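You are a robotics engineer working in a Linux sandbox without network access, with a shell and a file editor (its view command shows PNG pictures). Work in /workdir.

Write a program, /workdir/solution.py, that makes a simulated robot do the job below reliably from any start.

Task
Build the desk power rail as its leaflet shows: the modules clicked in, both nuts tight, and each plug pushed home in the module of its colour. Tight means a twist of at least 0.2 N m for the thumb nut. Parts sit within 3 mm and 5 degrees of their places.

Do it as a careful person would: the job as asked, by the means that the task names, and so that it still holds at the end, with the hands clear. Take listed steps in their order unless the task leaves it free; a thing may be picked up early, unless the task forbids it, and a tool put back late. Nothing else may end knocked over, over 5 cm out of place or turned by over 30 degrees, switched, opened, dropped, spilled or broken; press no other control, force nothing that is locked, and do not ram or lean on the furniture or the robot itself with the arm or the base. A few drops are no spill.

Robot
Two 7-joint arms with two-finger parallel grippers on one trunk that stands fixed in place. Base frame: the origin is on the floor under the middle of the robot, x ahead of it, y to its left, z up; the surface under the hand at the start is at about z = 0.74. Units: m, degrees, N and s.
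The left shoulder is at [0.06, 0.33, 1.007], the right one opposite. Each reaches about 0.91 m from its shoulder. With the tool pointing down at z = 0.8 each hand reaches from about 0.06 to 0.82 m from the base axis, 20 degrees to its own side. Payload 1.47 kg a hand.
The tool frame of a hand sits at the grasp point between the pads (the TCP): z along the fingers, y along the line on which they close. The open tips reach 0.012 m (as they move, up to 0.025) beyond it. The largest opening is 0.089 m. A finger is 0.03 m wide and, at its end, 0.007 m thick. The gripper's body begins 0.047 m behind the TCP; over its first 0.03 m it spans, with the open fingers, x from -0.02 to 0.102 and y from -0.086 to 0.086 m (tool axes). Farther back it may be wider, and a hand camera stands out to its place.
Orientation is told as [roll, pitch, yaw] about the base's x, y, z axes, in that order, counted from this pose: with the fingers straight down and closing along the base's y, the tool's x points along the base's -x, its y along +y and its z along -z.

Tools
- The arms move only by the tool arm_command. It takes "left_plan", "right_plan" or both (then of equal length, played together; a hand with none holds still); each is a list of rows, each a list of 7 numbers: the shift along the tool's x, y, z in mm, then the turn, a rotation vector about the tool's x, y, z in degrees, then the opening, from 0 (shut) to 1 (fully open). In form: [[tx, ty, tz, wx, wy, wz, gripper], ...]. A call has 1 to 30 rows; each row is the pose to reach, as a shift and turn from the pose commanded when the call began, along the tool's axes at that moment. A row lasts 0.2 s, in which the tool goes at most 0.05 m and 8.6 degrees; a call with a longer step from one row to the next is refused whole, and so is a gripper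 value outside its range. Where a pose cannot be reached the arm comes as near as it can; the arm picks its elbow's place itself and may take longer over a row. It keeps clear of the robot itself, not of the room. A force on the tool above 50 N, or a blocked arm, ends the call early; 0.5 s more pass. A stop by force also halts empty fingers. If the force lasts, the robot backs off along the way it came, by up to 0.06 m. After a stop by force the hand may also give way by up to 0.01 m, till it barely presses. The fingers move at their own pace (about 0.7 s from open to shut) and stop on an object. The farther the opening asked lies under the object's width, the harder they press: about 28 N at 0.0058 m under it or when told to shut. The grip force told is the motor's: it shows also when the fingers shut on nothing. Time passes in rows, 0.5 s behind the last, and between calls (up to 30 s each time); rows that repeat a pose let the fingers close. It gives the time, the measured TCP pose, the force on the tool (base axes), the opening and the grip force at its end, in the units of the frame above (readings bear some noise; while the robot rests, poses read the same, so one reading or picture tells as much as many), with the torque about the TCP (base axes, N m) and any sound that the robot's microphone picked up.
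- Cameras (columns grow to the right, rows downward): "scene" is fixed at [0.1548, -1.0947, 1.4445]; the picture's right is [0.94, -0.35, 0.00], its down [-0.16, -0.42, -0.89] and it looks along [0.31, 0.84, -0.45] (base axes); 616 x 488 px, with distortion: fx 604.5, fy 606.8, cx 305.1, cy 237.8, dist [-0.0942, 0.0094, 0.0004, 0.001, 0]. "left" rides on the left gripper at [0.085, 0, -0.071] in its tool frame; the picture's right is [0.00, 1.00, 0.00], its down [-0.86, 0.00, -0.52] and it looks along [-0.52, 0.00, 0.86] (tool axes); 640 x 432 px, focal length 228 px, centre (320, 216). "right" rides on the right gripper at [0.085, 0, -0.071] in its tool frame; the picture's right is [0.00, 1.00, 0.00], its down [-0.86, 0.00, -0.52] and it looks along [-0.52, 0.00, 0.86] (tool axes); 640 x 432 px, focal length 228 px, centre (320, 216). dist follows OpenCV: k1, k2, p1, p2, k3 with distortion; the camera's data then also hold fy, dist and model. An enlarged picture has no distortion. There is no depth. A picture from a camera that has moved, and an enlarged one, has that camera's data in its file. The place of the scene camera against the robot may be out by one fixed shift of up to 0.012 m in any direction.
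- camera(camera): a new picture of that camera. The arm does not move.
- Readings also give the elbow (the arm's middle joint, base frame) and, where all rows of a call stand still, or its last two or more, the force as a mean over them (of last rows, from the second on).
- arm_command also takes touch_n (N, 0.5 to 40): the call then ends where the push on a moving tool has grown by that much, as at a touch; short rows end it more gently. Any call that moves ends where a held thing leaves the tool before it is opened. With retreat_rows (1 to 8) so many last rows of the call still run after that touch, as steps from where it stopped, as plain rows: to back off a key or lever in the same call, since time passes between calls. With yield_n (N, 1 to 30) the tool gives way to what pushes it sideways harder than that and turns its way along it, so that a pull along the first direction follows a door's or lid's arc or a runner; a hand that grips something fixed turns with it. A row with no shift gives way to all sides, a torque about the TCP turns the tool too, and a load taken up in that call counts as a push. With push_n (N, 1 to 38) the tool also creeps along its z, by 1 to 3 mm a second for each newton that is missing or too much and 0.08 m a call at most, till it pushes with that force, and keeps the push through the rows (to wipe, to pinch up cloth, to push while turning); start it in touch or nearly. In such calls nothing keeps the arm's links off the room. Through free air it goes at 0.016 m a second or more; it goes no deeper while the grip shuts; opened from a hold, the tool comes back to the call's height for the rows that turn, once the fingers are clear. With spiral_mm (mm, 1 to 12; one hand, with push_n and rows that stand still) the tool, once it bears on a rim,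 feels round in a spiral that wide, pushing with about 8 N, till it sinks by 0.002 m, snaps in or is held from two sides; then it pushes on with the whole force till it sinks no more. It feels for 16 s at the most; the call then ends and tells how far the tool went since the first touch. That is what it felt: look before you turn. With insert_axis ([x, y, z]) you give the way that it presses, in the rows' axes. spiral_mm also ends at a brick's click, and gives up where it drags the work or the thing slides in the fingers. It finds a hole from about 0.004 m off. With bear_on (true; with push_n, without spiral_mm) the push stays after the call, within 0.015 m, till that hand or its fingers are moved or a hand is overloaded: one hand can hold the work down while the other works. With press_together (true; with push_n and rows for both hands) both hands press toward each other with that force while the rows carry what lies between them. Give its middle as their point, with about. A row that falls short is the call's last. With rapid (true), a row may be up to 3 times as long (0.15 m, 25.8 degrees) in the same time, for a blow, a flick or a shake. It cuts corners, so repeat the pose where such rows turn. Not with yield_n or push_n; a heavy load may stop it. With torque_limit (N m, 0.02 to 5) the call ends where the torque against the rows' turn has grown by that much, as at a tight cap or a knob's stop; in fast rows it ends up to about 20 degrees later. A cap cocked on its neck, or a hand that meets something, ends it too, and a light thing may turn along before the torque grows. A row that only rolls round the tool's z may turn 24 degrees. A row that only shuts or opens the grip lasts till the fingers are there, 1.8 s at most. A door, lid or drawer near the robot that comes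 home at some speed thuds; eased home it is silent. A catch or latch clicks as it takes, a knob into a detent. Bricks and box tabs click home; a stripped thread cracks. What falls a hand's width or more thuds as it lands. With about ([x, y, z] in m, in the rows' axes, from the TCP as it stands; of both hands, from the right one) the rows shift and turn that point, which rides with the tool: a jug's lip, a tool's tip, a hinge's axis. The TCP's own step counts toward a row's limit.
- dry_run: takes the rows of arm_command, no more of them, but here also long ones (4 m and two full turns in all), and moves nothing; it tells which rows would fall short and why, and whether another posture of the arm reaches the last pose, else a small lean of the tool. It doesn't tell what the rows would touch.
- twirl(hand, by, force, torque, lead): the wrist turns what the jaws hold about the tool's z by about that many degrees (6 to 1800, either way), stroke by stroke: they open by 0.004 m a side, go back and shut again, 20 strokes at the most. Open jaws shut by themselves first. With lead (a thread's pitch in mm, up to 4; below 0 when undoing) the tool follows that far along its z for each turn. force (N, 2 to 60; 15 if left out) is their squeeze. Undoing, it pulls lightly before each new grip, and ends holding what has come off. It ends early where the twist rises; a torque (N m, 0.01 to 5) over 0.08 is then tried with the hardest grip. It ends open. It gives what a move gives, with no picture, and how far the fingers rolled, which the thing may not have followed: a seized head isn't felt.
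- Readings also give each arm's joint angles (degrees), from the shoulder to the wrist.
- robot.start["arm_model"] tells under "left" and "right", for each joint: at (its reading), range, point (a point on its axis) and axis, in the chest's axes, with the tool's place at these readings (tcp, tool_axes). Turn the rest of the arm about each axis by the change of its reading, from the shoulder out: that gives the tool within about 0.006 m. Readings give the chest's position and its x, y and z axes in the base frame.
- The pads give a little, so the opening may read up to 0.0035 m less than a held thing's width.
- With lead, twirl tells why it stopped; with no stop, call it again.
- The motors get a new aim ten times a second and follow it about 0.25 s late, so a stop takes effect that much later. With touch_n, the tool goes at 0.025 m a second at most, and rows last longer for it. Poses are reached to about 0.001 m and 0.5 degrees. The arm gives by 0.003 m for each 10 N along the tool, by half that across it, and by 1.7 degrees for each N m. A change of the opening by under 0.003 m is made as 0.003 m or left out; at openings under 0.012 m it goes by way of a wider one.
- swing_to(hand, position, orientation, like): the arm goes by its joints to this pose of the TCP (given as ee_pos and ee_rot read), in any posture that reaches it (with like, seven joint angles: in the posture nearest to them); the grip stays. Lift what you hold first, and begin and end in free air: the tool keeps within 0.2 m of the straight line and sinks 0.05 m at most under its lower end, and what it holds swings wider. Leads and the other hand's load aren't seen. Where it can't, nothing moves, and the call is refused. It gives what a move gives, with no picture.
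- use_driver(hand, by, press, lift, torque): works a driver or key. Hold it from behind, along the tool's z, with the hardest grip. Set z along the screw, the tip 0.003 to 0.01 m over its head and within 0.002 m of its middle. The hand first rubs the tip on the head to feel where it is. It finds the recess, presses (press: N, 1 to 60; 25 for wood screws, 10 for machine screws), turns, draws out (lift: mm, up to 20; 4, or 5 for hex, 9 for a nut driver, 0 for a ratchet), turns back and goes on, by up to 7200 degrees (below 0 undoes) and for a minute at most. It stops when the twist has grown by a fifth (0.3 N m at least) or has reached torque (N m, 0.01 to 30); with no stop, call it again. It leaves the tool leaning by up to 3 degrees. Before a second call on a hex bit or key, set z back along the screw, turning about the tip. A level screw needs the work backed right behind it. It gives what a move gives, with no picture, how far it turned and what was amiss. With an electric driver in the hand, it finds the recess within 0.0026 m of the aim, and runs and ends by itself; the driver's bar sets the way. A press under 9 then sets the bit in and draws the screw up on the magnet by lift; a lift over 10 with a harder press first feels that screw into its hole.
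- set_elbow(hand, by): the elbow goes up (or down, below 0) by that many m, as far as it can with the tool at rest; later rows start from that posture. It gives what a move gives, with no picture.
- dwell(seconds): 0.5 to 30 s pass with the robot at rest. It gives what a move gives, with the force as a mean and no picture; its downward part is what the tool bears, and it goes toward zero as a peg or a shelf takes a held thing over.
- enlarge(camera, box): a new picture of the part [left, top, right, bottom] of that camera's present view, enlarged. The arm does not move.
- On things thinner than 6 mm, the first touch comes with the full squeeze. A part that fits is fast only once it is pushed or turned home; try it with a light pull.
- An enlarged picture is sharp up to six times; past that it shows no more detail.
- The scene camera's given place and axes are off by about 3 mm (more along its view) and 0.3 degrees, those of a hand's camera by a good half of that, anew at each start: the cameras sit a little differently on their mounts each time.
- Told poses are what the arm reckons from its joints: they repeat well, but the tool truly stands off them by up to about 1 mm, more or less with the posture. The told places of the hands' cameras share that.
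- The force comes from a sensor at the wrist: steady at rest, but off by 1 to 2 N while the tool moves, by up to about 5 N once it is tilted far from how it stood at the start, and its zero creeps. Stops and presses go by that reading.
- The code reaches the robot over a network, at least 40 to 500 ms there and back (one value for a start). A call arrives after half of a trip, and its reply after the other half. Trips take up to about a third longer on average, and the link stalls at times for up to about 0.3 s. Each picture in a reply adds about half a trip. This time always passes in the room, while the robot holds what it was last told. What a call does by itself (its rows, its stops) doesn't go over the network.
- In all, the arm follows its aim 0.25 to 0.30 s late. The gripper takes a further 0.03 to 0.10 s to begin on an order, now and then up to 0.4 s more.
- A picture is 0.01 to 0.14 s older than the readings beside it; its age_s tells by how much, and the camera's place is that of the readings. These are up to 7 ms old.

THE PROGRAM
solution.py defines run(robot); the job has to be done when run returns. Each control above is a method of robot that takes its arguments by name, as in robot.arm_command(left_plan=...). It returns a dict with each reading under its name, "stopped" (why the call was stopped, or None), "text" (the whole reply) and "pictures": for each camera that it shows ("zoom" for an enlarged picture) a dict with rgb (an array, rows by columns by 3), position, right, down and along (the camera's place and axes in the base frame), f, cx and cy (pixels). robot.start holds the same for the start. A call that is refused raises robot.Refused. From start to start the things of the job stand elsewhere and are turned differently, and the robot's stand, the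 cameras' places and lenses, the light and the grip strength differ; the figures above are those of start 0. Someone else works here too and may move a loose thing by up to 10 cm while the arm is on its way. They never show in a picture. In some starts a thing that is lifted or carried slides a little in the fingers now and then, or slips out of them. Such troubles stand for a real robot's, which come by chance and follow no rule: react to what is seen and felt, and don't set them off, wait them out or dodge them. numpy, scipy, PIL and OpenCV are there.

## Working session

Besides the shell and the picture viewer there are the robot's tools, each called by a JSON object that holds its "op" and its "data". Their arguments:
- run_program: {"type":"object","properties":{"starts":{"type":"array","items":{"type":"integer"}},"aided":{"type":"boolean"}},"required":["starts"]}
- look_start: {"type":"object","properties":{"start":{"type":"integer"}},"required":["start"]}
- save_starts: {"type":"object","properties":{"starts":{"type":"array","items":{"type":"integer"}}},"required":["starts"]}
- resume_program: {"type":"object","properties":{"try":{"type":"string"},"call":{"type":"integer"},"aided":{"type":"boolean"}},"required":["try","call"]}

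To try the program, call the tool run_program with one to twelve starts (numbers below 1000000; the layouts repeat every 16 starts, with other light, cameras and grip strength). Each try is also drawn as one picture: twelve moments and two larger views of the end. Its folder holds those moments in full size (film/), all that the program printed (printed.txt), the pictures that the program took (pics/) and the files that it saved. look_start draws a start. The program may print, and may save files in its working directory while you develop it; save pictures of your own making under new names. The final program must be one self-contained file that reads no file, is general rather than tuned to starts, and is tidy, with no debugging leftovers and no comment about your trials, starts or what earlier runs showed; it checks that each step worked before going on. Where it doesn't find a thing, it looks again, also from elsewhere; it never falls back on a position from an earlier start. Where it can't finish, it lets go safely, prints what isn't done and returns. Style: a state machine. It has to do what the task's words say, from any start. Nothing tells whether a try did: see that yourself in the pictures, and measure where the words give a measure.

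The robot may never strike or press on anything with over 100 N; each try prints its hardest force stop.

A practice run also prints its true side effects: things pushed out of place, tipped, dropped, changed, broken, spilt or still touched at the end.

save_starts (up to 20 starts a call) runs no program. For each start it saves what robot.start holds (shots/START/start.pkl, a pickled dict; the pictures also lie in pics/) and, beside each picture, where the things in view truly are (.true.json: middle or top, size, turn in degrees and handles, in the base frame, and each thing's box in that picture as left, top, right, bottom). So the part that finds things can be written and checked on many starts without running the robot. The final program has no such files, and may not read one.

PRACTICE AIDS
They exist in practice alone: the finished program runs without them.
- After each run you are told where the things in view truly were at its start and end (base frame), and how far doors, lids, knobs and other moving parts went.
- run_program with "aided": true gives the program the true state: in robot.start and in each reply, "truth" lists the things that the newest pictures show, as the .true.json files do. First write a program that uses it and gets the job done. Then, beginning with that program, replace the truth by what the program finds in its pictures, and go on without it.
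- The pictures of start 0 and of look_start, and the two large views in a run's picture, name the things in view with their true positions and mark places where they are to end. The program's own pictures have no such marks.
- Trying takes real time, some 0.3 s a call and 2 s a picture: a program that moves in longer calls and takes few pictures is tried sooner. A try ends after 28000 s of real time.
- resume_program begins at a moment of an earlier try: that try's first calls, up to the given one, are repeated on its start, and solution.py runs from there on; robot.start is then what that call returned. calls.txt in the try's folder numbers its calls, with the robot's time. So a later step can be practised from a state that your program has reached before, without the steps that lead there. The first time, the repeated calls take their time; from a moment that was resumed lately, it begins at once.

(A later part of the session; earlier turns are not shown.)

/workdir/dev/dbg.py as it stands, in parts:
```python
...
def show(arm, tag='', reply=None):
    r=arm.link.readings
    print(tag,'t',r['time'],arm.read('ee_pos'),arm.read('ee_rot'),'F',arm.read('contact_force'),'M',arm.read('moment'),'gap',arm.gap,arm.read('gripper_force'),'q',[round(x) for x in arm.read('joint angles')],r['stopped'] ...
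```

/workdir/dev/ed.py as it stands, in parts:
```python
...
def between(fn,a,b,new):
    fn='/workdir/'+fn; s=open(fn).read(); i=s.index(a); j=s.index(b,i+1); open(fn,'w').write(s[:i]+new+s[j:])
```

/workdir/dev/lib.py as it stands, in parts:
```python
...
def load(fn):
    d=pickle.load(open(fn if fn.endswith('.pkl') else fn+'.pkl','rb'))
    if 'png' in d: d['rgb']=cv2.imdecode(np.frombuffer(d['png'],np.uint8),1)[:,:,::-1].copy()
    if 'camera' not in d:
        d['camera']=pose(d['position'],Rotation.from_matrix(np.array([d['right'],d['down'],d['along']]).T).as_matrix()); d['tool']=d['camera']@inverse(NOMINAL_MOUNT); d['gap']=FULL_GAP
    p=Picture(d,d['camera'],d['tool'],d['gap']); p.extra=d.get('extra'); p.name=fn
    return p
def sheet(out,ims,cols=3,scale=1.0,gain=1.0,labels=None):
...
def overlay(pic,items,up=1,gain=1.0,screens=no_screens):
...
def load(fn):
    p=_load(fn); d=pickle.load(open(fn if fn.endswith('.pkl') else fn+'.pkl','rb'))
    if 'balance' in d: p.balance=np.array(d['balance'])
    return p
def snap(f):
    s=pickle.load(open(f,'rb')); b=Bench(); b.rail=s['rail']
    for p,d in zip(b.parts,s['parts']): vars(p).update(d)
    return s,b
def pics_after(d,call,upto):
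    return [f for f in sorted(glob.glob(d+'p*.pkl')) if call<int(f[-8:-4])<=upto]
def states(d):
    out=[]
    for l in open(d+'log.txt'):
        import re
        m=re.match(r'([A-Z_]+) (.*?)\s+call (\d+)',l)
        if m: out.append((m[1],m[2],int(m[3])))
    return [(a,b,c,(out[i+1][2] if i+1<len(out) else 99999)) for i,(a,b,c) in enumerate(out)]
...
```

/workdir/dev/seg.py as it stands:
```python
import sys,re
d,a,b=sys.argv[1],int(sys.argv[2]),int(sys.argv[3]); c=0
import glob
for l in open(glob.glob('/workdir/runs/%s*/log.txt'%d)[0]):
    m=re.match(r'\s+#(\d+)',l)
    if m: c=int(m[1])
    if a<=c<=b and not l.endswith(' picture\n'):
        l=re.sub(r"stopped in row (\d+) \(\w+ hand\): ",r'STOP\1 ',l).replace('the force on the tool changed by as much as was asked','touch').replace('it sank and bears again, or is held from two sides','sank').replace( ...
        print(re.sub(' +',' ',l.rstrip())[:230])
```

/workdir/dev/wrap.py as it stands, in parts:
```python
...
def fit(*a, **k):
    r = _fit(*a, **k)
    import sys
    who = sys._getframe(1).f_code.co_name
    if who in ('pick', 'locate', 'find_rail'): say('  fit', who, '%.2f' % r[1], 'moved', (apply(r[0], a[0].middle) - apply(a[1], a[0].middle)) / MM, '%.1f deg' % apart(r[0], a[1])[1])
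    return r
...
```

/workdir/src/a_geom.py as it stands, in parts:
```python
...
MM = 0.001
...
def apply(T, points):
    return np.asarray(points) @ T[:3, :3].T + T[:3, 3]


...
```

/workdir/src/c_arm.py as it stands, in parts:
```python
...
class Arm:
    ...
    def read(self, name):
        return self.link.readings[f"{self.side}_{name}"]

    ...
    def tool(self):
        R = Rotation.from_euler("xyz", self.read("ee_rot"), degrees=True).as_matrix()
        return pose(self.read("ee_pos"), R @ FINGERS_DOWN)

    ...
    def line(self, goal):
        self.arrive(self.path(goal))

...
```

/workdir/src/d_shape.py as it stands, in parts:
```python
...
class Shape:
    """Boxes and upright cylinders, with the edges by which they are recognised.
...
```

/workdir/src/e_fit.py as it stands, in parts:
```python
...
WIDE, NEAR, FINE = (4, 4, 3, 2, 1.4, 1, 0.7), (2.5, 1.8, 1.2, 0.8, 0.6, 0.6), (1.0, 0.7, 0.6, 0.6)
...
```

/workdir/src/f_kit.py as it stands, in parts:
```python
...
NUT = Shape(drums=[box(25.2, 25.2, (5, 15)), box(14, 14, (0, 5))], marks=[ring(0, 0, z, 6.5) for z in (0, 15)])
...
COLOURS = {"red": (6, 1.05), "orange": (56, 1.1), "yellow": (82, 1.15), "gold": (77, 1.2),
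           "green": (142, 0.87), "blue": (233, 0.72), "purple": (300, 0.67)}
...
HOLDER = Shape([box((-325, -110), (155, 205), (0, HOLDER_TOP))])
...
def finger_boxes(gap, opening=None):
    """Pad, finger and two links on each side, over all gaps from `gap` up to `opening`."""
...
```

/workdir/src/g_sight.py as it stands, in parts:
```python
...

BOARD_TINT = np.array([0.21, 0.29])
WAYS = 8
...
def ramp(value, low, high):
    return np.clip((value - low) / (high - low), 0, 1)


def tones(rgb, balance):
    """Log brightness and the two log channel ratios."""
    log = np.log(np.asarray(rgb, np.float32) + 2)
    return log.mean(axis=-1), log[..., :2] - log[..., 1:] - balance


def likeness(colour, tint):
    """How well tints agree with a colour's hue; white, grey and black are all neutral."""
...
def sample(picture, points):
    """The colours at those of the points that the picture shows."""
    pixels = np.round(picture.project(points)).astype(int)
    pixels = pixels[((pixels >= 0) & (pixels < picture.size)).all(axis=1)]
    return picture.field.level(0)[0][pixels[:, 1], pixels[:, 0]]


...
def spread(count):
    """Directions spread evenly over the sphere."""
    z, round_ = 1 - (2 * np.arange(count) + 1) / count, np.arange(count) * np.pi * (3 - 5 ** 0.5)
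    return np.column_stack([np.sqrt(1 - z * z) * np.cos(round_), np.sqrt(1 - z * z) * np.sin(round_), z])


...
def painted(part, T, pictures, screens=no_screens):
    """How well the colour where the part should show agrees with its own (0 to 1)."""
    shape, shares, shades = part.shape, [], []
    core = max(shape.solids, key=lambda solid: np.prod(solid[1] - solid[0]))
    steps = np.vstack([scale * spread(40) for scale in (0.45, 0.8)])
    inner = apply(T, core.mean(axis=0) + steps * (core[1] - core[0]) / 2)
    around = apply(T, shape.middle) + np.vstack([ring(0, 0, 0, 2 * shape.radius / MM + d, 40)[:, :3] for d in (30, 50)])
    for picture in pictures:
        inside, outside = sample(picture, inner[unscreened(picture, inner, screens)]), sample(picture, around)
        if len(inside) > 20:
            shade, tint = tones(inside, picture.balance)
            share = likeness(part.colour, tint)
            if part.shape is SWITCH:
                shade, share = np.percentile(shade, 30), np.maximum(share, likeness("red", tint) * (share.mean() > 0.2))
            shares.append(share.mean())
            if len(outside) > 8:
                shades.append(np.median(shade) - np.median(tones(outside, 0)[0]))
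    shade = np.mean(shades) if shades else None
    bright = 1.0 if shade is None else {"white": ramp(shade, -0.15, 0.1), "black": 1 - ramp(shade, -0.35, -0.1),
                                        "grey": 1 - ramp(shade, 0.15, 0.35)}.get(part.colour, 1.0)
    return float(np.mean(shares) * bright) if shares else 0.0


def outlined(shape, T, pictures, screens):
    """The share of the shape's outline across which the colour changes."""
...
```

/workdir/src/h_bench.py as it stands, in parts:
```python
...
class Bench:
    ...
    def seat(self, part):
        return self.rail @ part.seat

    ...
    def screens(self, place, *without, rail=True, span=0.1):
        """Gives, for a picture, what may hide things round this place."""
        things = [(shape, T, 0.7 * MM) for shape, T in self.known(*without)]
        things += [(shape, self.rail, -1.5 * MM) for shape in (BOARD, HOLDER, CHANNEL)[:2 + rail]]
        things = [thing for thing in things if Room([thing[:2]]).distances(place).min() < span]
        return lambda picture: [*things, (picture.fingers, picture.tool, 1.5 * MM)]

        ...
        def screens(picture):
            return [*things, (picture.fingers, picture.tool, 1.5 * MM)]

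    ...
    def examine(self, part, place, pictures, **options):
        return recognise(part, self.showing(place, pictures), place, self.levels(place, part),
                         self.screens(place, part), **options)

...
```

```bash
cd /workdir; export OMP_NUM_THREADS=1 OPENBLAS_NUM_THREADS=1; cat > dev/t36.py <<'E'
exec(open('/workdir/dev/lib.py').read())
d='/workdir/runs/014_start41/'
s,b=snap(d+'s0704_PICK.pkl'); part=b.parts[s['move'][0]]
ims=[]
for n in (702,704,706,722):
    p=load(d+'p%04d.pkl'%n); print(n,p.f,p.centre,p.eye,p.tool[:3,3],p.gap)
    H=Shape(HOLDER.boxes); F=Shape(finger_boxes(p.gap)[:2])
    ims.append(overlay(p,[(q.shape,q.pose) for q in b.parts[-3:]]+[(H,b.rail),(F,p.tool)]))
sheet('show',ims,cols=2)
E
python3 dev/t36.py
```

```text
702 513.4 [104.7 366.2] [0.7081 0.2844 0.9834] [0.6453 0.2853 0.895 ] 0.0888
704 509.2 [537.3 365.2] [0.7095 0.1245 0.982 ] [0.6459 0.1248 0.8942] 0.0888
706 634.1 [319.3 211.1] [0.7949 0.2022 0.9231] [0.7111 0.2031 0.8543] 0.0227
722 623.7 [322.6 208.2] [0.7117 0.2872 0.9201] [0.7105 0.2032 0.8515] 0.0316
```

View /workdir/view/show.png

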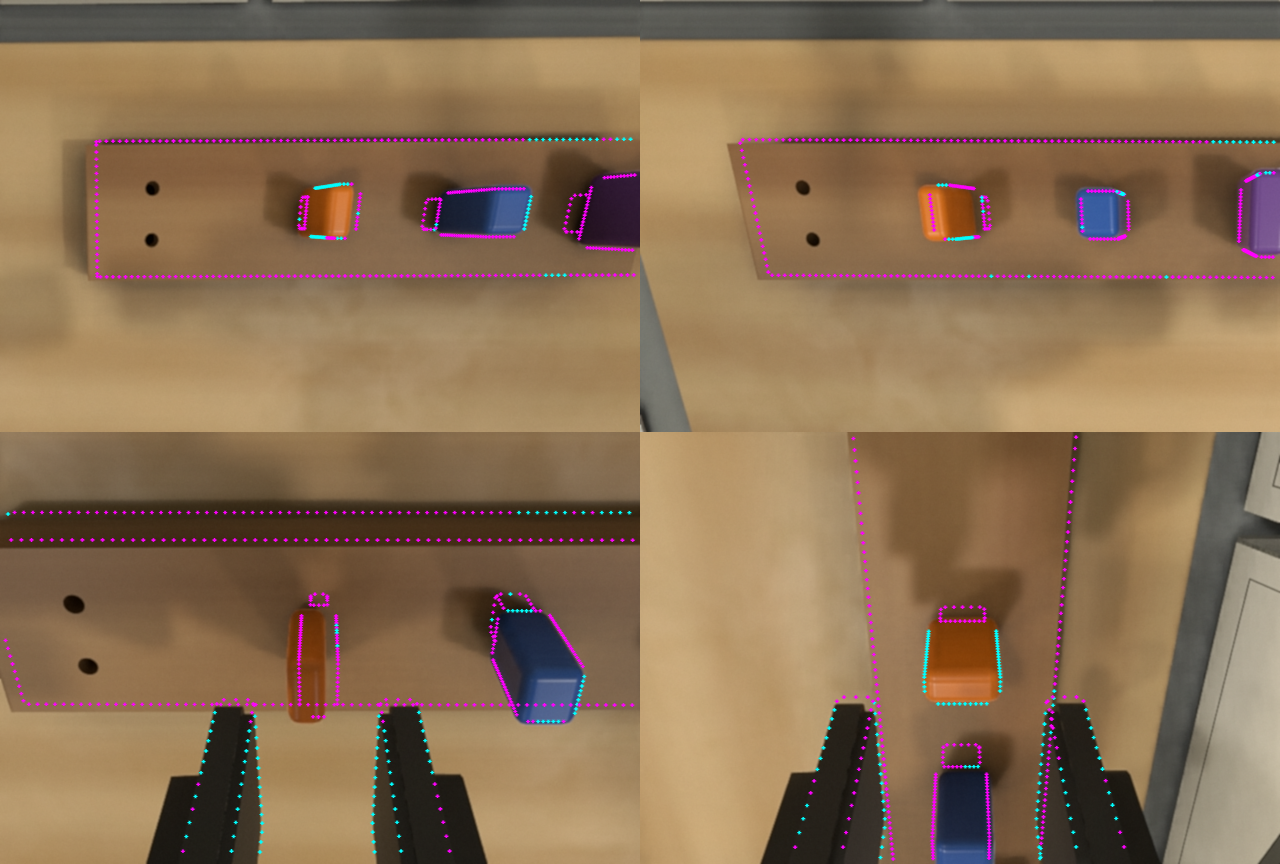

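```bash
cd /workdir; for a in "014_start42 225 300" "014_start36 218 245" "014_start35 126 150" "014_start38 580 625"; do echo "== $a"; python3 dev/seg.py $a | grep -v '^ #' | cut -c1-260; done
```

```text
== 014_start42 225 300
 fit pick 0.69 moved [ 0.1 -0.3 -0.4] 0.0 deg
SET_DOWN usb module call 229 t525 real 952
 held_pose 0.67 shift(tool) [-0.1 -0.1 2.9] r[-0.1 -0.9 0.1]
CHOOSE usb module call 235 t541 real 975
LOCATE usb module call 235 t541 real 975
 examine usb module 0.14 [435.2 63.1 753.7] tilt 0
 !!SETBACK LOCATE usb module the usb module is not where it was seen
RECOVER usb module call 243 t557 real 989
SURVEY usb module call 244 t561 real 992
 examine usb module 0.58 [435.1 63.7 753.9] tilt 0
 survey [('usb module',[435,64,754]),('phone modu',[752,-427,751]),('network mo',[580,-363,769]),('audio modu',[512,-307,769]),('video modu',[586,-282,769]),('first end ',[766,-69,769]),('second end',[598,-225,768]),('fascia',[675
CHOOSE usb module call 262 t595 real 1027
LOCATE usb module call 262 t595 real 1027
 examine usb module 0.09 [435. 63.1 753.7] tilt 0
 !!SETBACK LOCATE usb module the usb module is not where it was seen
RECOVER usb module call 267 t609 real 1041
SURVEY usb module call 268 t613 real 1044
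 examine usb module 0.58 [435.1 63.6 753.8] tilt 0
 survey [('usb module',[435,64,754]),('phone modu',[752,-427,751]),('network mo',[580,-363,769]),('audio modu',[512,-307,769]),('video modu',[586,-282,769]),('first end ',[766,-69,769]),('second end',[598,-225,768]),('fascia',[676
CHOOSE usb module call 288 t653 real 1087
LOCATE usb module call 288 t653 real 1087
 examine usb module 0.13 [435.1 63.1 753.7] tilt 0
 !!SETBACK LOCATE usb module the usb module is not where it was seen
RECOVER usb module call 293 t666 real 1104
SURVEY usb module call 294 t670 real 1108
== 014_start36 218 245
SET_DOWN usb module call 219 t445 real 888
 held_pose 0.80 shift(tool) [-0.3 -0. 0.4] r[-0. 0.2 0. ]
CHOOSE usb module call 225 t459 real 910
LOCATE usb module call 225 t459 real 910
 examine usb module 0.14 [381.5 70.6 753. ] tilt 0
 !!SETBACK LOCATE usb module the usb module is not where it was seen
RECOVER usb module call 230 t467 real 919
SURVEY usb module call 231 t470 real 922
== 014_start35 126 150
 examine second white socket module 0.45 [610.4 309.8 771. ] tilt 0
 examine second white socket module 0.17 [718.7 523.9 765.6] tilt 89
 examine second white socket module 0.15 [723.6 555.9 765. ] tilt 90
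 examine second white socket module 0.20 [458.9 515.6 768.3] tilt 111
 examine second white socket module 0.51 [611.1 308.4 771.8] tilt 173
 examine second white socket module 0.51 [611.1 308.4 771.8] tilt 173
 examine second white socket module 0.45 [610.4 309.8 771. ] tilt 0
 survey [('second whi',[610,310,771]),('red socket',[700,134,771]),('blank modu',[590,-246,768]),('usb module',[658,-302,769]),('phone modu',[750,-338,762]),('network mo',[509,-189,771]),('audio modu',[600,-189,771]),('video modu'
CHOOSE second white socket module call 128 t260 real 570
LOCATE second white socket module call 128 t260 real 570
 examine second white socket module 0.50 [610.3 309.8 771.3] tilt 0
 located [610.3 309.8 771.3] tilt 0 head 146 False
PLAN second white socket module call 133 t279 real 591
 move second white socket module left final w45 lean 0>0 goal [530.1 111.3 762. ] r[-0. 0. 89.9]
PICK second white socket module call 133 t279 real 592
 fit pick 0.03 moved [-0.1 -0.2 -0. ] 0.2 deg
 !!SETBACK PICK second white socket module the second white socket module has moved
RECOVER second white socket module call 135 t288 real 602
CHOOSE second white socket module call 136 t290 real 604
LOCATE second white socket module call 136 t290 real 604
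 examine second white socket module 0.00 [611.6 309.8 770.4] tilt 0
 !!SETBACK LOCATE second white socket module the second white socket module is not where it was seen
RECOVER second white socket module call 141 t299 real 616
SURVEY second white socket module call 142 t304 real 620
== 014_start38 580 625
 held_pose 0.85 shift(tool) [-0.4 0. -0.2] r[-0. 0.2 0. ]
 sight_rail 0.60 off [-0.7 -0.2 -0.7] r[ 0. -0. 0.2]
 held_pose 0.88 shift(tool) [-0.1 -0. 0. ] r[-0. 0. -0.]
 sight_rail 0.58 off [-0.5 -0.4 0.6] r[-0. -0. 0.2]
INSERT first thumb nut call 583 t1312 real 2804
 height_over_seat 16.5
 height_over_seat 5.2
TIGHTEN first thumb nut call 587 t1320 real 2820
VERIFY first thumb nut call 599 t1504 real 3145
 sight_rail 0.58 off [-0.6 -0.9 0.6] r[ 0. -0. 0.2]
 offset_from_seat None
CHOOSE first thumb nut call 604 t1516 real 3156
 !!SETBACK CHOOSE second thumb nut the second thumb nut is not to be seen
RECOVER second thumb nut call 604 t1516 real 3156
SURVEY second thumb nut call 605 t1520 real 3158
 examine second thumb nut 0.50 [ 566.5 -360.3 764.9] tilt 0
 survey [('second thu',[567,-360,765]),('red charge',[710,216,786]),('usb stick',[710,156,786]),('network te',[710,101,786]),('video stic',[710,46,793])]
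CHOOSE second thumb nut call 623 t1558 real 3191
LOCATE second thumb nut call 623 t1558 real 3191
```

```bash
cd /workdir; export OMP_NUM_THREADS=1 OPENBLAS_NUM_THREADS=1; cat > dev/t37.py <<'E'
exec(open('/workdir/dev/lib.py').read())
ims=[]
for d,c in (('014_start42',235),('014_start36',225)):
    d='/workdir/runs/%s/'%d
    s,b=snap(d+'s%04d_LOCATE.pkl'%c); part=b.parts[s['part']]
    c1=[x for x in states(d) if x[2]==c and x[0]=='LOCATE'][0][3]
    pics=[load(f) for f in pics_after(d,c,c1)]
    sc,T=b.examine(part,part.middle,pics); scr=b.screens(part.middle,part)
    print(sc,fit(part.shape,T,pics,FINE,screens=scr)[1],painted(part,T,pics,scr),outlined(part.shape,T,pics,scr),pics[0].balance)
    for p in pics:
        ims.append(overlay(p,[(part.shape,T)]))
        sh,ti=tones(sample(p,apply(T,np.array([[x,y,28] for x in(-8,8) for y in (0,8,15)]))*1 if 0 else apply(T,np.array([[x,y,28] for x in(-8,8) for y in (0,8,15)])*MM)),p.balance)
        print(np.degrees(np.arctan2(ti[:,1],ti[:,0])),np.linalg.norm(ti,axis=1),np.exp(sh))
d='/workdir/runs/014_start38/'
s,b=snap(d+'s0599_VERIFY.pkl'); part=b.parts[s['part']]
for f in pics_after(d,599,604): p=load(f); ims.append(overlay(p,[(part.shape,b.seat(part))]))
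sheet('show',ims,cols=2)
E
python3 dev/t37.py
```

```text
0.13688313121931883 0.6361538574456601 0.22897235603611532 0.9836066 [0.0576 0.117 ]
[40.3664 38.8196 39.4886 39.0188 38.827  39.3531] [0.5653 0.5451 0.5137 0.5569 0.5296 0.5284] [149.4585 152.526  156.8802 150.6014 154.9617 154.9947]
[44.1833 39.7615 39.6411 38.0946 35.3462 37.8861] [0.6815 0.631  0.6046 0.5822 0.5499 0.5373] [111.4223 117.0259 117.1089 109.4049 120.6407 129.2944]
0.1442032088906758 0.6219436268158329 0.2393696477171465 0.9836066 [-0.0295  0.0799]
[39.9911 39.4694 38.8132 38.8443 38.7809 39.877 ] [0.5854 0.5797 0.5772 0.5781 0.574  0.5837] [153.4911 154.272  155.1695 151.8894 153.7924 153.1648]
[41.4078 41.6977 44.5152 37.9445 36.4433 38.544 ] [0.6544 0.6645 0.7076 0.5963 0.5631 0.5886] [134.1508 142.6696 145.8168 140.1208 144.6754 148.4754]
```

View /workdir/view/show.png

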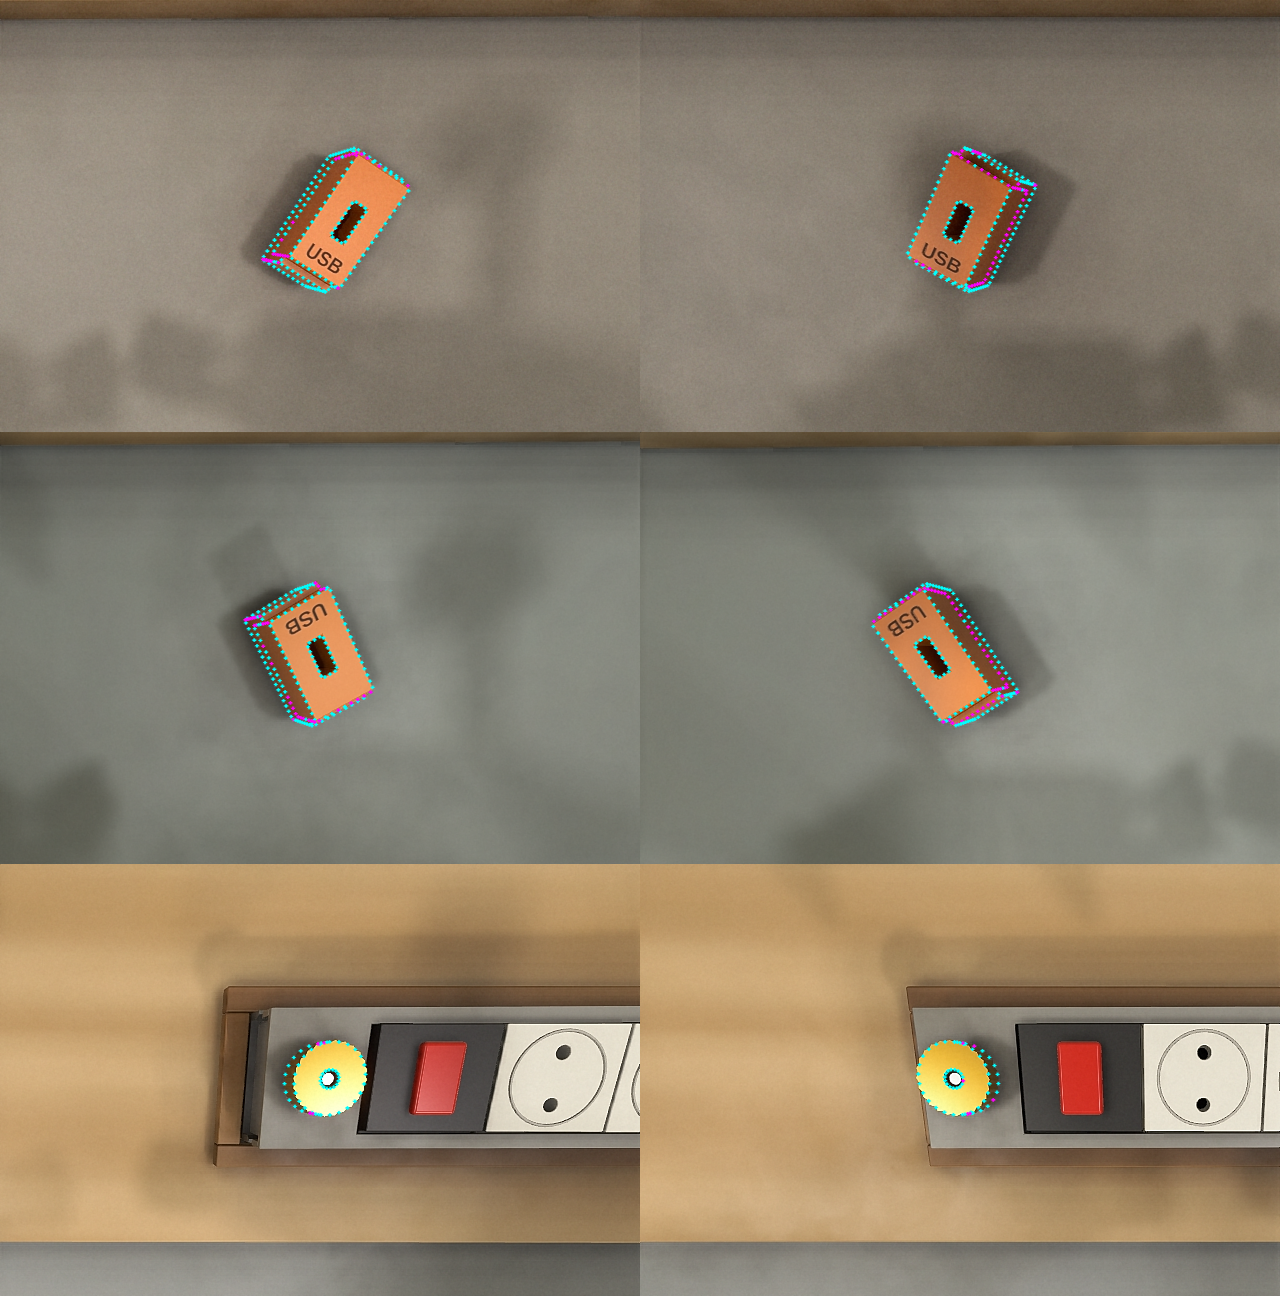

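```bash
cd /workdir; export OMP_NUM_THREADS=1 OPENBLAS_NUM_THREADS=1; cat > dev/t38.py <<'E'
exec(open('/workdir/dev/lib.py').read())
import collections
D=collections.defaultdict(list)
def tint_of(part,T,p):
    core=max(part.shape.solids,key=lambda s:np.prod(s[1]-s[0])); steps=np.vstack([k*spread(40) for k in (0.45,0.8)])
    v=sample(p,apply(T,core.mean(0)+steps*(core[1]-core[0])/2))
    return np.column_stack([tones(v,p.balance)[1],v]) if len(v)>20 else None
for d in sorted(glob.glob('/workdir/runs/01[1-4]*/')):
    S=states(d)
    for k,(st,name,c0,c1) in enumerate(S[:-1]):
        if st not in('LOCATE','VERIFY'): continue
        fs=pics_after(d,c0,c1)
        if not fs: continue
        s,b=snap(d+'s%04d_%s.pkl'%(c1,S[k+1][0])); part=b.parts[s['part']]
        T=part.pose
        if T is None:
            if 'usb m' not in name: continue
            s,b=snap(d+'s%04d_%s.pkl'%(c0,st)); part=b.parts[s['part']]; T=part.pose
        for f in fs:
            p=load(f)
            if part.colour in COLOURS:
                t=tint_of(part,T,p)
                if t is not None: D[part.colour].append(t)
            if part.kind=='plug' and st=='LOCATE':
                v=sample(p,apply(b.rail,np.array([[x,y,20] for x in range(-315,-115,5) for y in (158,202)])*MM))
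                if len(v)>10: D['holder'].append(np.column_stack([tones(v,p.balance)[1],v]))
            if st=='VERIFY' and part.kind=='module':
                for nm,ys,z in (('nest',(-32,32),7.4),('board',(-55,55),0)):
                    v=sample(p,apply(b.rail,np.array([[x,y,z] for x in range(-200,200,5) for y in ys])*MM))
                    if len(v)>10: D[nm].append(np.column_stack([tones(v,p.balance)[1],v]))
pickle.dump(dict(D),open('/tmp/tints.pkl','wb'))
E
python3 dev/t38.py; cat > dev/t39.py <<'E'
exec(open('/workdir/dev/lib.py').read())
D=pickle.load(open('/tmp/tints.pkl','rb'))
im=np.full((900,1000,3),255,np.uint8); P=lambda t:(int(400+t[0]*350),int(600-t[1]*350))
g=np.stack(np.meshgrid((np.arange(1000)-400)/350,(600-np.arange(900))/350),-1)
for c in COLOURS:
    l=likeness(c,g); im[(l>0.45)&(l<0.55)]=(200,200,200)
col=dict(red=(0,0,255),orange=(0,128,255),yellow=(0,200,200),gold=(0,90,120),green=(0,160,0),blue=(255,0,0),purple=(200,0,200),holder=(0,0,0),nest=(90,90,90),board=(255,200,100))
for c,L in D.items():
    for t in L: cv2.circle(im,P(np.median(t[:,:2],0)),2,col[c],-1)
    if c in COLOURS: print(c,len(L),np.percentile([likeness(c,t[:,:2]).mean() for t in L],[0,2,5,10,50]))
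cv2.line(im,(0,600),(1000,600),0);cv2.line(im,(400,0),(400,900),0)
cv2.imwrite('/workdir/view/show.png',im)
E
python3 dev/t39.py
```

```text
red 134 [0.861  0.8805 0.8887 0.9131 0.9421]
orange 148 [0.0634 0.082  0.1451 0.1846 0.9013]
yellow 106 [0.2299 0.2856 0.3464 0.4115 0.9874]
blue 174 [0.5962 0.6904 0.7313 0.8194 0.9724]
green 92 [0.6047 0.671  0.7167 0.7701 0.975 ]
purple 168 [0.6356 0.7062 0.749  0.8306 0.9852]
gold 104 [0.     0.0006 0.0191 0.0956 0.9233]
```

View /workdir/view/show.png

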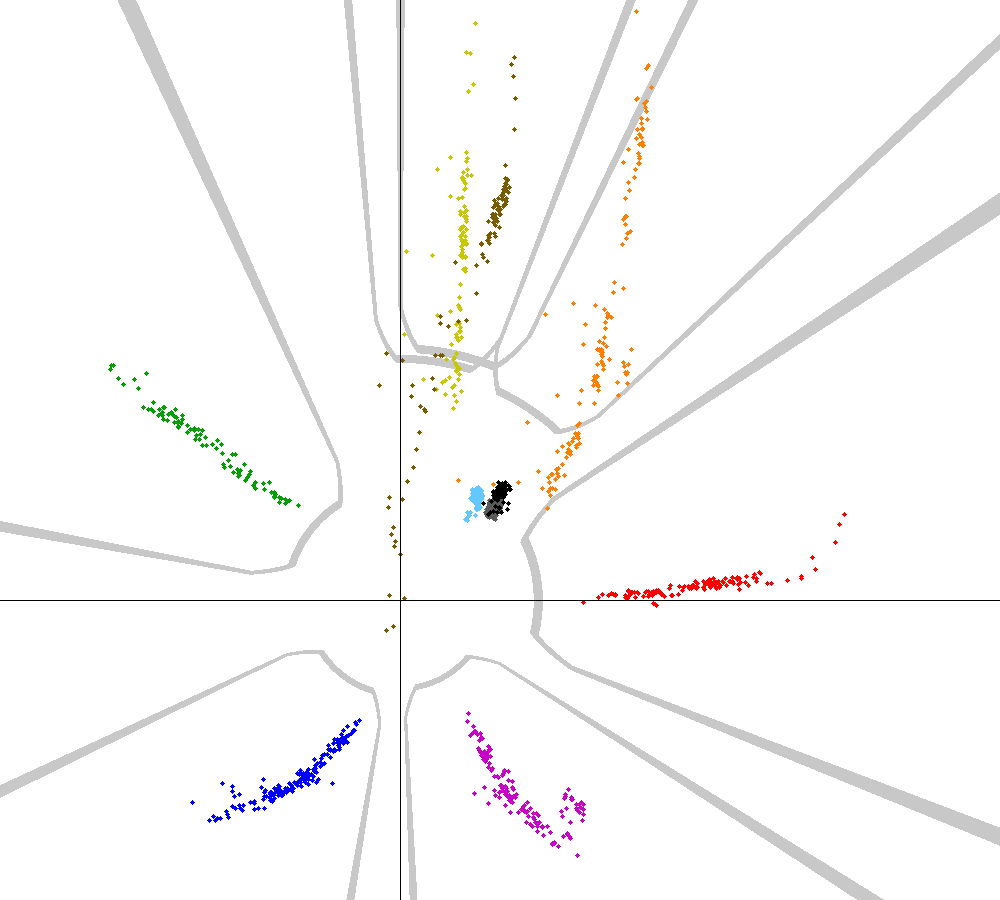

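```bash
cd /workdir; export OMP_NUM_THREADS=1 OPENBLAS_NUM_THREADS=1; cat dev/ed.py; grep -n "COLOURS" src/*.py; cat > /tmp/e.py <<'E'
exec(open('/workdir/dev/ed.py').read())
between('f_kit','# Hue (degrees) and strength','\n\nclass Part','''# Each colour's line from glare to shade, as log ratios of red to green and green to blue against a neutral grey.
COLOURS = {"red": ((0.5, 0), (1.2, 0.1), (1.5, 0.5)), "orange": ((0.45, 0.35), (0.58, 0.7), (0.71, 1.5), (0.7, 2.4)),
           "yellow": ((0.12, 0.55), (0.18, 0.9), (0.2, 2.4)), "gold": ((0.02, 0.45), (0.31, 1.15), (0.33, 2.4)),
           "green": ((-0.28, 0.27), (-1.2, 0.95)), "blue": ((-0.12, -0.34), (-0.3, -0.52), (-1.1, -0.8)),
           "purple": ((0.19, -0.32), (0.3, -0.55), (0.8, -0.9))}
WOOD_LIKE = ("orange", "yellow", "gold")
''')
between('g_sight','def likeness','\n\ndef sample','''def likeness(colour, tint):
    """How well tints agree with a colour; white, grey and black are all neutral."""
    strength = np.linalg.norm(tint, axis=-1)
    if colour not in COLOURS:
        return 1 - ramp(strength, *((0.07, 0.17) if colour == "white" else (0.12, 0.24)))
    off, line = np.inf, np.array(COLOURS[colour], np.float32)
    for start, run in zip(line, np.diff(line, axis=0)):
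        along = np.clip((tint - start) @ run / (run @ run), 0, 1)
        off = np.minimum(off, np.linalg.norm(tint - start - along[..., None] * run, axis=-1))
    return 1 - ramp(off / (0.02 + strength * (0.11 if colour in WOOD_LIKE else 0.22)), 1, 2)
''')
E
python3 /tmp/e.py; sed -n '/^COLOURS/,/^class/p' src/f_kit.py; python3 dev/t39.py; python3 - <<'E'
import pickle,numpy as np
D=pickle.load(open('/tmp/tints.pkl','rb'))
for t in D['gold']:
    m=np.median(t,0)
    if m[1]<0.6: print(np.round(m,2))
E
```

```text
def sub(fn,a,b,n=1):
    fn='/workdir/'+fn; s=open(fn).read(); assert a in s,(fn,a); open(fn,'w').write(s.replace(a,b,n))
def between(fn,a,b,new):
    fn='/workdir/'+fn; s=open(fn).read(); i=s.index(a); j=s.index(b,i+1); open(fn,'w').write(s[:i]+new+s[j:])
src/f_kit.py:59:COLOURS = {"red": (6, 1.05), "orange": (56, 1.1), "yellow": (82, 1.15), "gold": (77, 1.2),
src/g_sight.py:24:    if colour not in COLOURS:
src/g_sight.py:26:    hue, full = COLOURS[colour]
src/h_bench.py:168:            if part.last_seen is not None and part.colour not in COLOURS:
COLOURS = {"red": (6, 1.05), "orange": (56, 1.1), "yellow": (82, 1.15), "gold": (77, 1.2),
           "green": (142, 0.87), "blue": (233, 0.72), "purple": (300, 0.67)}


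class Part:
red 134 [0.861  0.8805 0.8887 0.9131 0.9421]
orange 148 [0.0634 0.082  0.1451 0.1846 0.9013]
yellow 106 [0.2299 0.2856 0.3464 0.4115 0.9874]
blue 174 [0.5962 0.6904 0.7313 0.8194 0.9724]
green 92 [0.6047 0.671  0.7167 0.7701 0.975 ]
purple 168 [0.6356 0.7062 0.749  0.8306 0.9852]
gold 104 [0.     0.0006 0.0191 0.0956 0.9233]
[0.0000e+00 1.3000e-01 2.2712e+02 2.2359e+02 1.8357e+02]
[5.0000e-02 4.3000e-01 2.5457e+02 2.5425e+02 1.6068e+02]
[7.0000e-02 5.4000e-01 2.3980e+02 2.4000e+02 1.3916e+02]
[-3.0000e-02  2.9000e-01  2.5434e+02  2.5399e+02  1.7123e+02]
[-3.0000e-02  1.0000e-02  2.5473e+02  2.5474e+02  2.2697e+02]
[-3.0000e-02  2.6000e-01  2.5461e+02  2.5440e+02  1.6609e+02]
[1.0000e-02 0.0000e+00 2.1708e+02 2.2030e+02 1.9994e+02]
[7.0000e-02 5.4000e-01 2.5417e+02 2.4366e+02 1.3119e+02]
[-2.0000e-02  2.1000e-01  2.5470e+02  2.5470e+02  1.9475e+02]
[2.0000e-02 3.4000e-01 2.5422e+02 2.5406e+02 1.5993e+02]
[3.0000e-02 5.8000e-01 2.5447e+02 2.5330e+02 1.2493e+02]
[6.0000e-02 4.8000e-01 2.5291e+02 2.3511e+02 1.3033e+02]
[1.0000e-02 2.9000e-01 2.5469e+02 2.5457e+02 1.7397e+02]
[4.0000e-02 3.8000e-01 2.5392e+02 2.5291e+02 1.6137e+02]
[6.0000e-02 5.5000e-01 2.1884e+02 1.9616e+02 9.9120e+01]
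[-4.0000e-02 -9.0000e-02  2.5476e+02  2.5477e+02  2.5014e+02]
[-2.0000e-02  1.9000e-01  2.5433e+02  2.5403e+02  1.8649e+02]
[-2.0000e-02 -8.0000e-02  2.2997e+02  2.2145e+02  2.0749e+02]
[-2.0000e-02  1.5000e-01  2.3267e+02  2.2288e+02  1.5816e+02]
[-1.0000e-02  1.7000e-01  2.5456e+02  2.5446e+02  1.8719e+02]Traceback (most recent call last):
  File "/tmp/e.py", line 2, in <module>
    between('f_kit','# Hue (degrees) and strength','\n\nclass Part','''# Each colour's line from glare to shade, as log ratios of red to green and green to blue against a neutral grey.
    ~~~~~~~^^^^^^^^^^^^^^^^^^^^^^^^^^^^^^^^^^^^^^^^^^^^^^^^^^^^^^^^^^^^^^^^^^^^^^^^^^^^^^^^^^^^^^^^^^^^^^^^^^^^^^^^^^^^^^^^^^^^^^^^^^^^^^^^^^^^^^^^^^^^^^^^^^^^^^^^^^^^^^^^^^^^^^^^^^^^^
    COLOURS = {"red": ((0.5, 0), (1.2, 0.1), (1.5, 0.5)), "orange": ((0.45, 0.35), (0.58, 0.7), (0.71, 1.5), (0.7, 2.4)),
    ^^^^^^^^^^^^^^^^^^^^^^^^^^^^^^^^^^^^^^^^^^^^^^^^^^^^^^^^^^^^^^^^^^^^^^^^^^^^^^^^^^^^^^^^^^^^^^^^^^^^^^^^^^^^^^^^^^^^^
    ...<3 lines>...
    WOOD_LIKE = ("orange", "yellow", "gold")
    ^^^^^^^^^^^^^^^^^^^^^^^^^^^^^^^^^^^^^^^^
    ''')
    ^^^^
  File "<string>", line 4, in between
FileNotFoundError: [Errno 2] No such file or directory: '/workdir/f_kit'
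```

View /workdir/view/show.png

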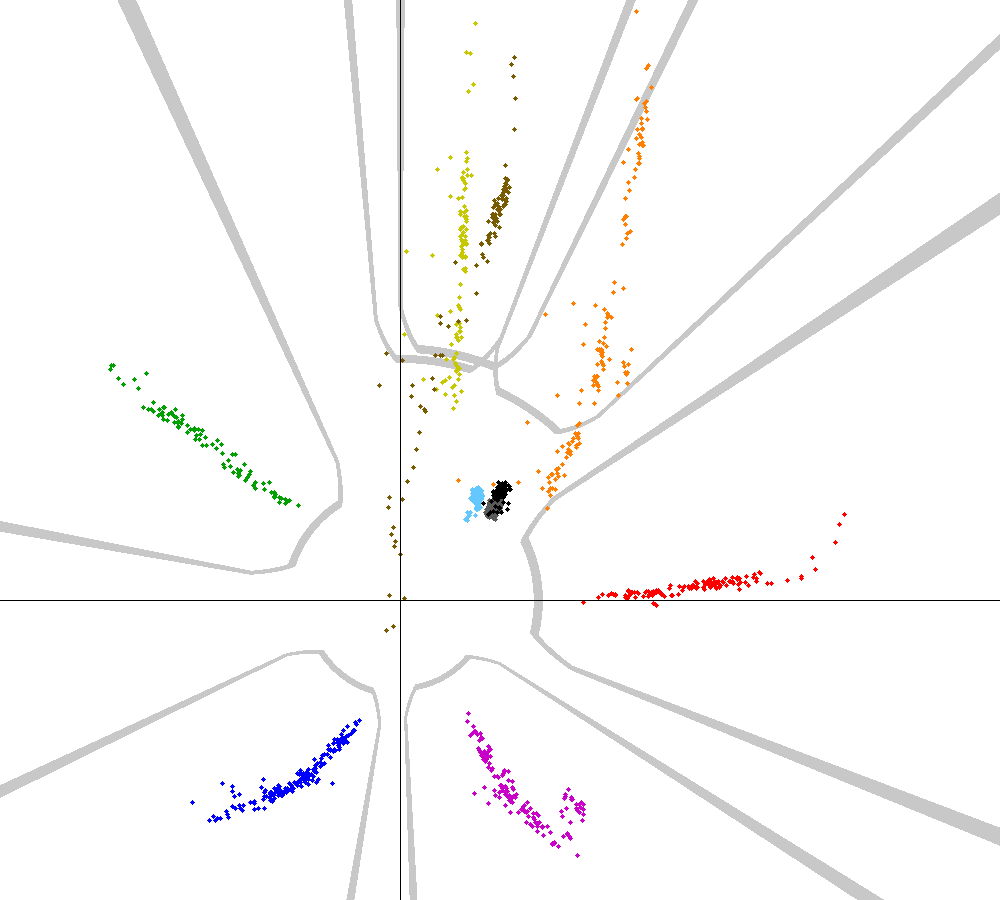

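```bash
cd /workdir; export OMP_NUM_THREADS=1 OPENBLAS_NUM_THREADS=1; sed -i "s#'f_kit'#'src/f_kit.py'#; s#'g_sight'#'src/g_sight.py'#; s#\"gold\": ((0.02, 0.45), (0.31, 1.15)#\"gold\": ((-0.01, 0.25), (0.06, 0.55), (0.31, 1.15)#" /tmp/e.py; cat >> /tmp/e.py <<'E'
sub('src/g_sight.py','''(share.mean() > 0.2))
''','''(share.mean() > 0.2))
            elif part.shape is NUT:
                share = np.maximum(share, shade > GLARE)
''')
sub('src/g_sight.py','''BOARD_TINT = np.array([0.21, 0.29])''','''BOARD_TINT, GLARE = np.array([0.21, 0.29]), np.log(200)''')
E
python3 /tmp/e.py; python3 dev/t39.py; cat dev/t31.py | head -60; cat dev/t13.py | head -50
```

```text
red 134 [0.8625 0.8804 0.8892 0.9029 0.9412]
orange 148 [0.0648 0.4996 0.646  0.7856 0.9998]
yellow 106 [0.3908 0.6353 0.7368 0.8118 0.9937]
blue 174 [0.5712 0.6707 0.7287 0.799  0.9775]
green 92 [0.6    0.6555 0.7059 0.7485 0.975 ]
purple 168 [0.637  0.6959 0.7343 0.8192 0.9824]
gold 104 [0.0274 0.1136 0.3859 0.5344 0.958 ]
# recognition regression on the LOCATE pictures of aided runs: t31.py PATTERN [k/n] [odd] [prior]
exec(open('/workdir/dev/lib.py').read())
k,n=map(int,sys.argv[2].split('/')); res=[]; i=0
for d in sorted(glob.glob('/workdir/runs/%s_*/'%sys.argv[1])):
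    for st,name,a,e in states(d):
        if st!='LOCATE' or not os.path.exists(d+'s%04d_LOCATE.pkl'%a): continue
        s,b=snap(d+'s%04d_LOCATE.pkl'%a); part=b.parts[s['part']]
        fs=pics_after(d,a,e)
        if part.kind=='fascia' or len(fs)<2 or part.pose is None: continue
        pics=[load(f) for f in fs]; t=true_near(pics[0],part,part.middle)
        if t is None or np.linalg.norm(t['centre']-part.middle)>0.02 or t['centre'][2]>0.8: continue
        odd=min(abs(t['tilt']-x) for x in (0,90,180))>4
        if 'odd' in sys.argv and not odd: continue
        i+=1
        if i%n!=k: continue
        t0=time.time(); place=part.middle
        if 'prior' not in sys.argv: part.pose=None
        sc,T=b.examine(part,place,pics)
        er=(apply(T,part.shape.middle)-t['centre'])/MM; tilt=angle(T[:3,2],Z)
        dt=abs(tilt-t['tilt']) if part.kind!='block' else min(abs(tilt-t['tilt']),abs(180-tilt-t['tilt']))
        bad=np.linalg.norm(er)>4 or dt>6
        res.append((sc,bad,time.time()-t0,odd))
        if bad or sc<0.33 or odd: print('BAD' if bad else 'ok ',d[14:-1],a,part.name,'score %.2f'%sc,er.round(1),'tilt %.0f/%d'%(tilt,t['tilt']),'%.1fs'%res[-1][2],flush=True)
r=np.array(res); print(len(r),'bad',r[:,1].sum(),'odd',r[:,3].sum(),'score pct',np.percentile(r[:,0],[0,5,25,50,75]).round(2),'time',r[:,2].mean().round(1),r[:,2].max().round(1))
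exec(open('/workdir/dev/lib.py').read())
for d in RUNS[int(sys.argv[1])::2]:
    t0=time.time(); T0=rail_truth(d); b=Bench()
    sv=[cload(f) for f in sorted(glob.glob(d+'survey*'))]
    ov=load(d+'overview') if os.path.exists(d+'overview.pkl') else None
    if ov:
        s,T=find_rail(ov); print(d[-12:],'rail %.2f'%s,((T[:3,3]-T0[:3,3])/MM).round(1),round(heading(T),2),'%.1fs'%(time.time()-t0))
    else: T=T0
    T,s=fit(RAIL,T,sv,WIDE+FINE,(20,20,10,.05,.05,5)); print('   fine %.2f'%s,((T[:3,3]-T0[:3,3])/MM).round(1),round(heading(T),2))
    b.rail=T
    for h in HANDS:
        ps=[p for p in sv if p.hand==h]; bal=b.white_balance(ps)
        for p in ps: p.balance=bal
    t0=time.time(); [setattr(p,"pose",b.in_holder(p,sv)) for p in b.parts if p.kind=="plug"]; s,F=b.find_fascia(sv,b.rail@pose([0,0.1,0])); b.parts[12].pose=F; print('   fascia %.2f'%s,F[:3,3].round(4),round(heading(F),1),'%.1fs'%(time.time()-t0))
    t0=time.time(); b.find_missing(sv); tr=truth_of(d); print('   find %.1fs'%(time.time()-t0))
    for p in b.parts:
        ts=[t for t in tr if p.name.endswith(t['name'].replace('rail ',''))]
        if p.pose is None: print('   MISSING',p.name,[t['centre'] for t in ts]); continue
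        if ts:
            e=min(np.linalg.norm(p.middle-t['centre']) for t in ts)/MM
            if e>6: print('   OFF',p.name,round(e,1),p.middle.round(3))
```

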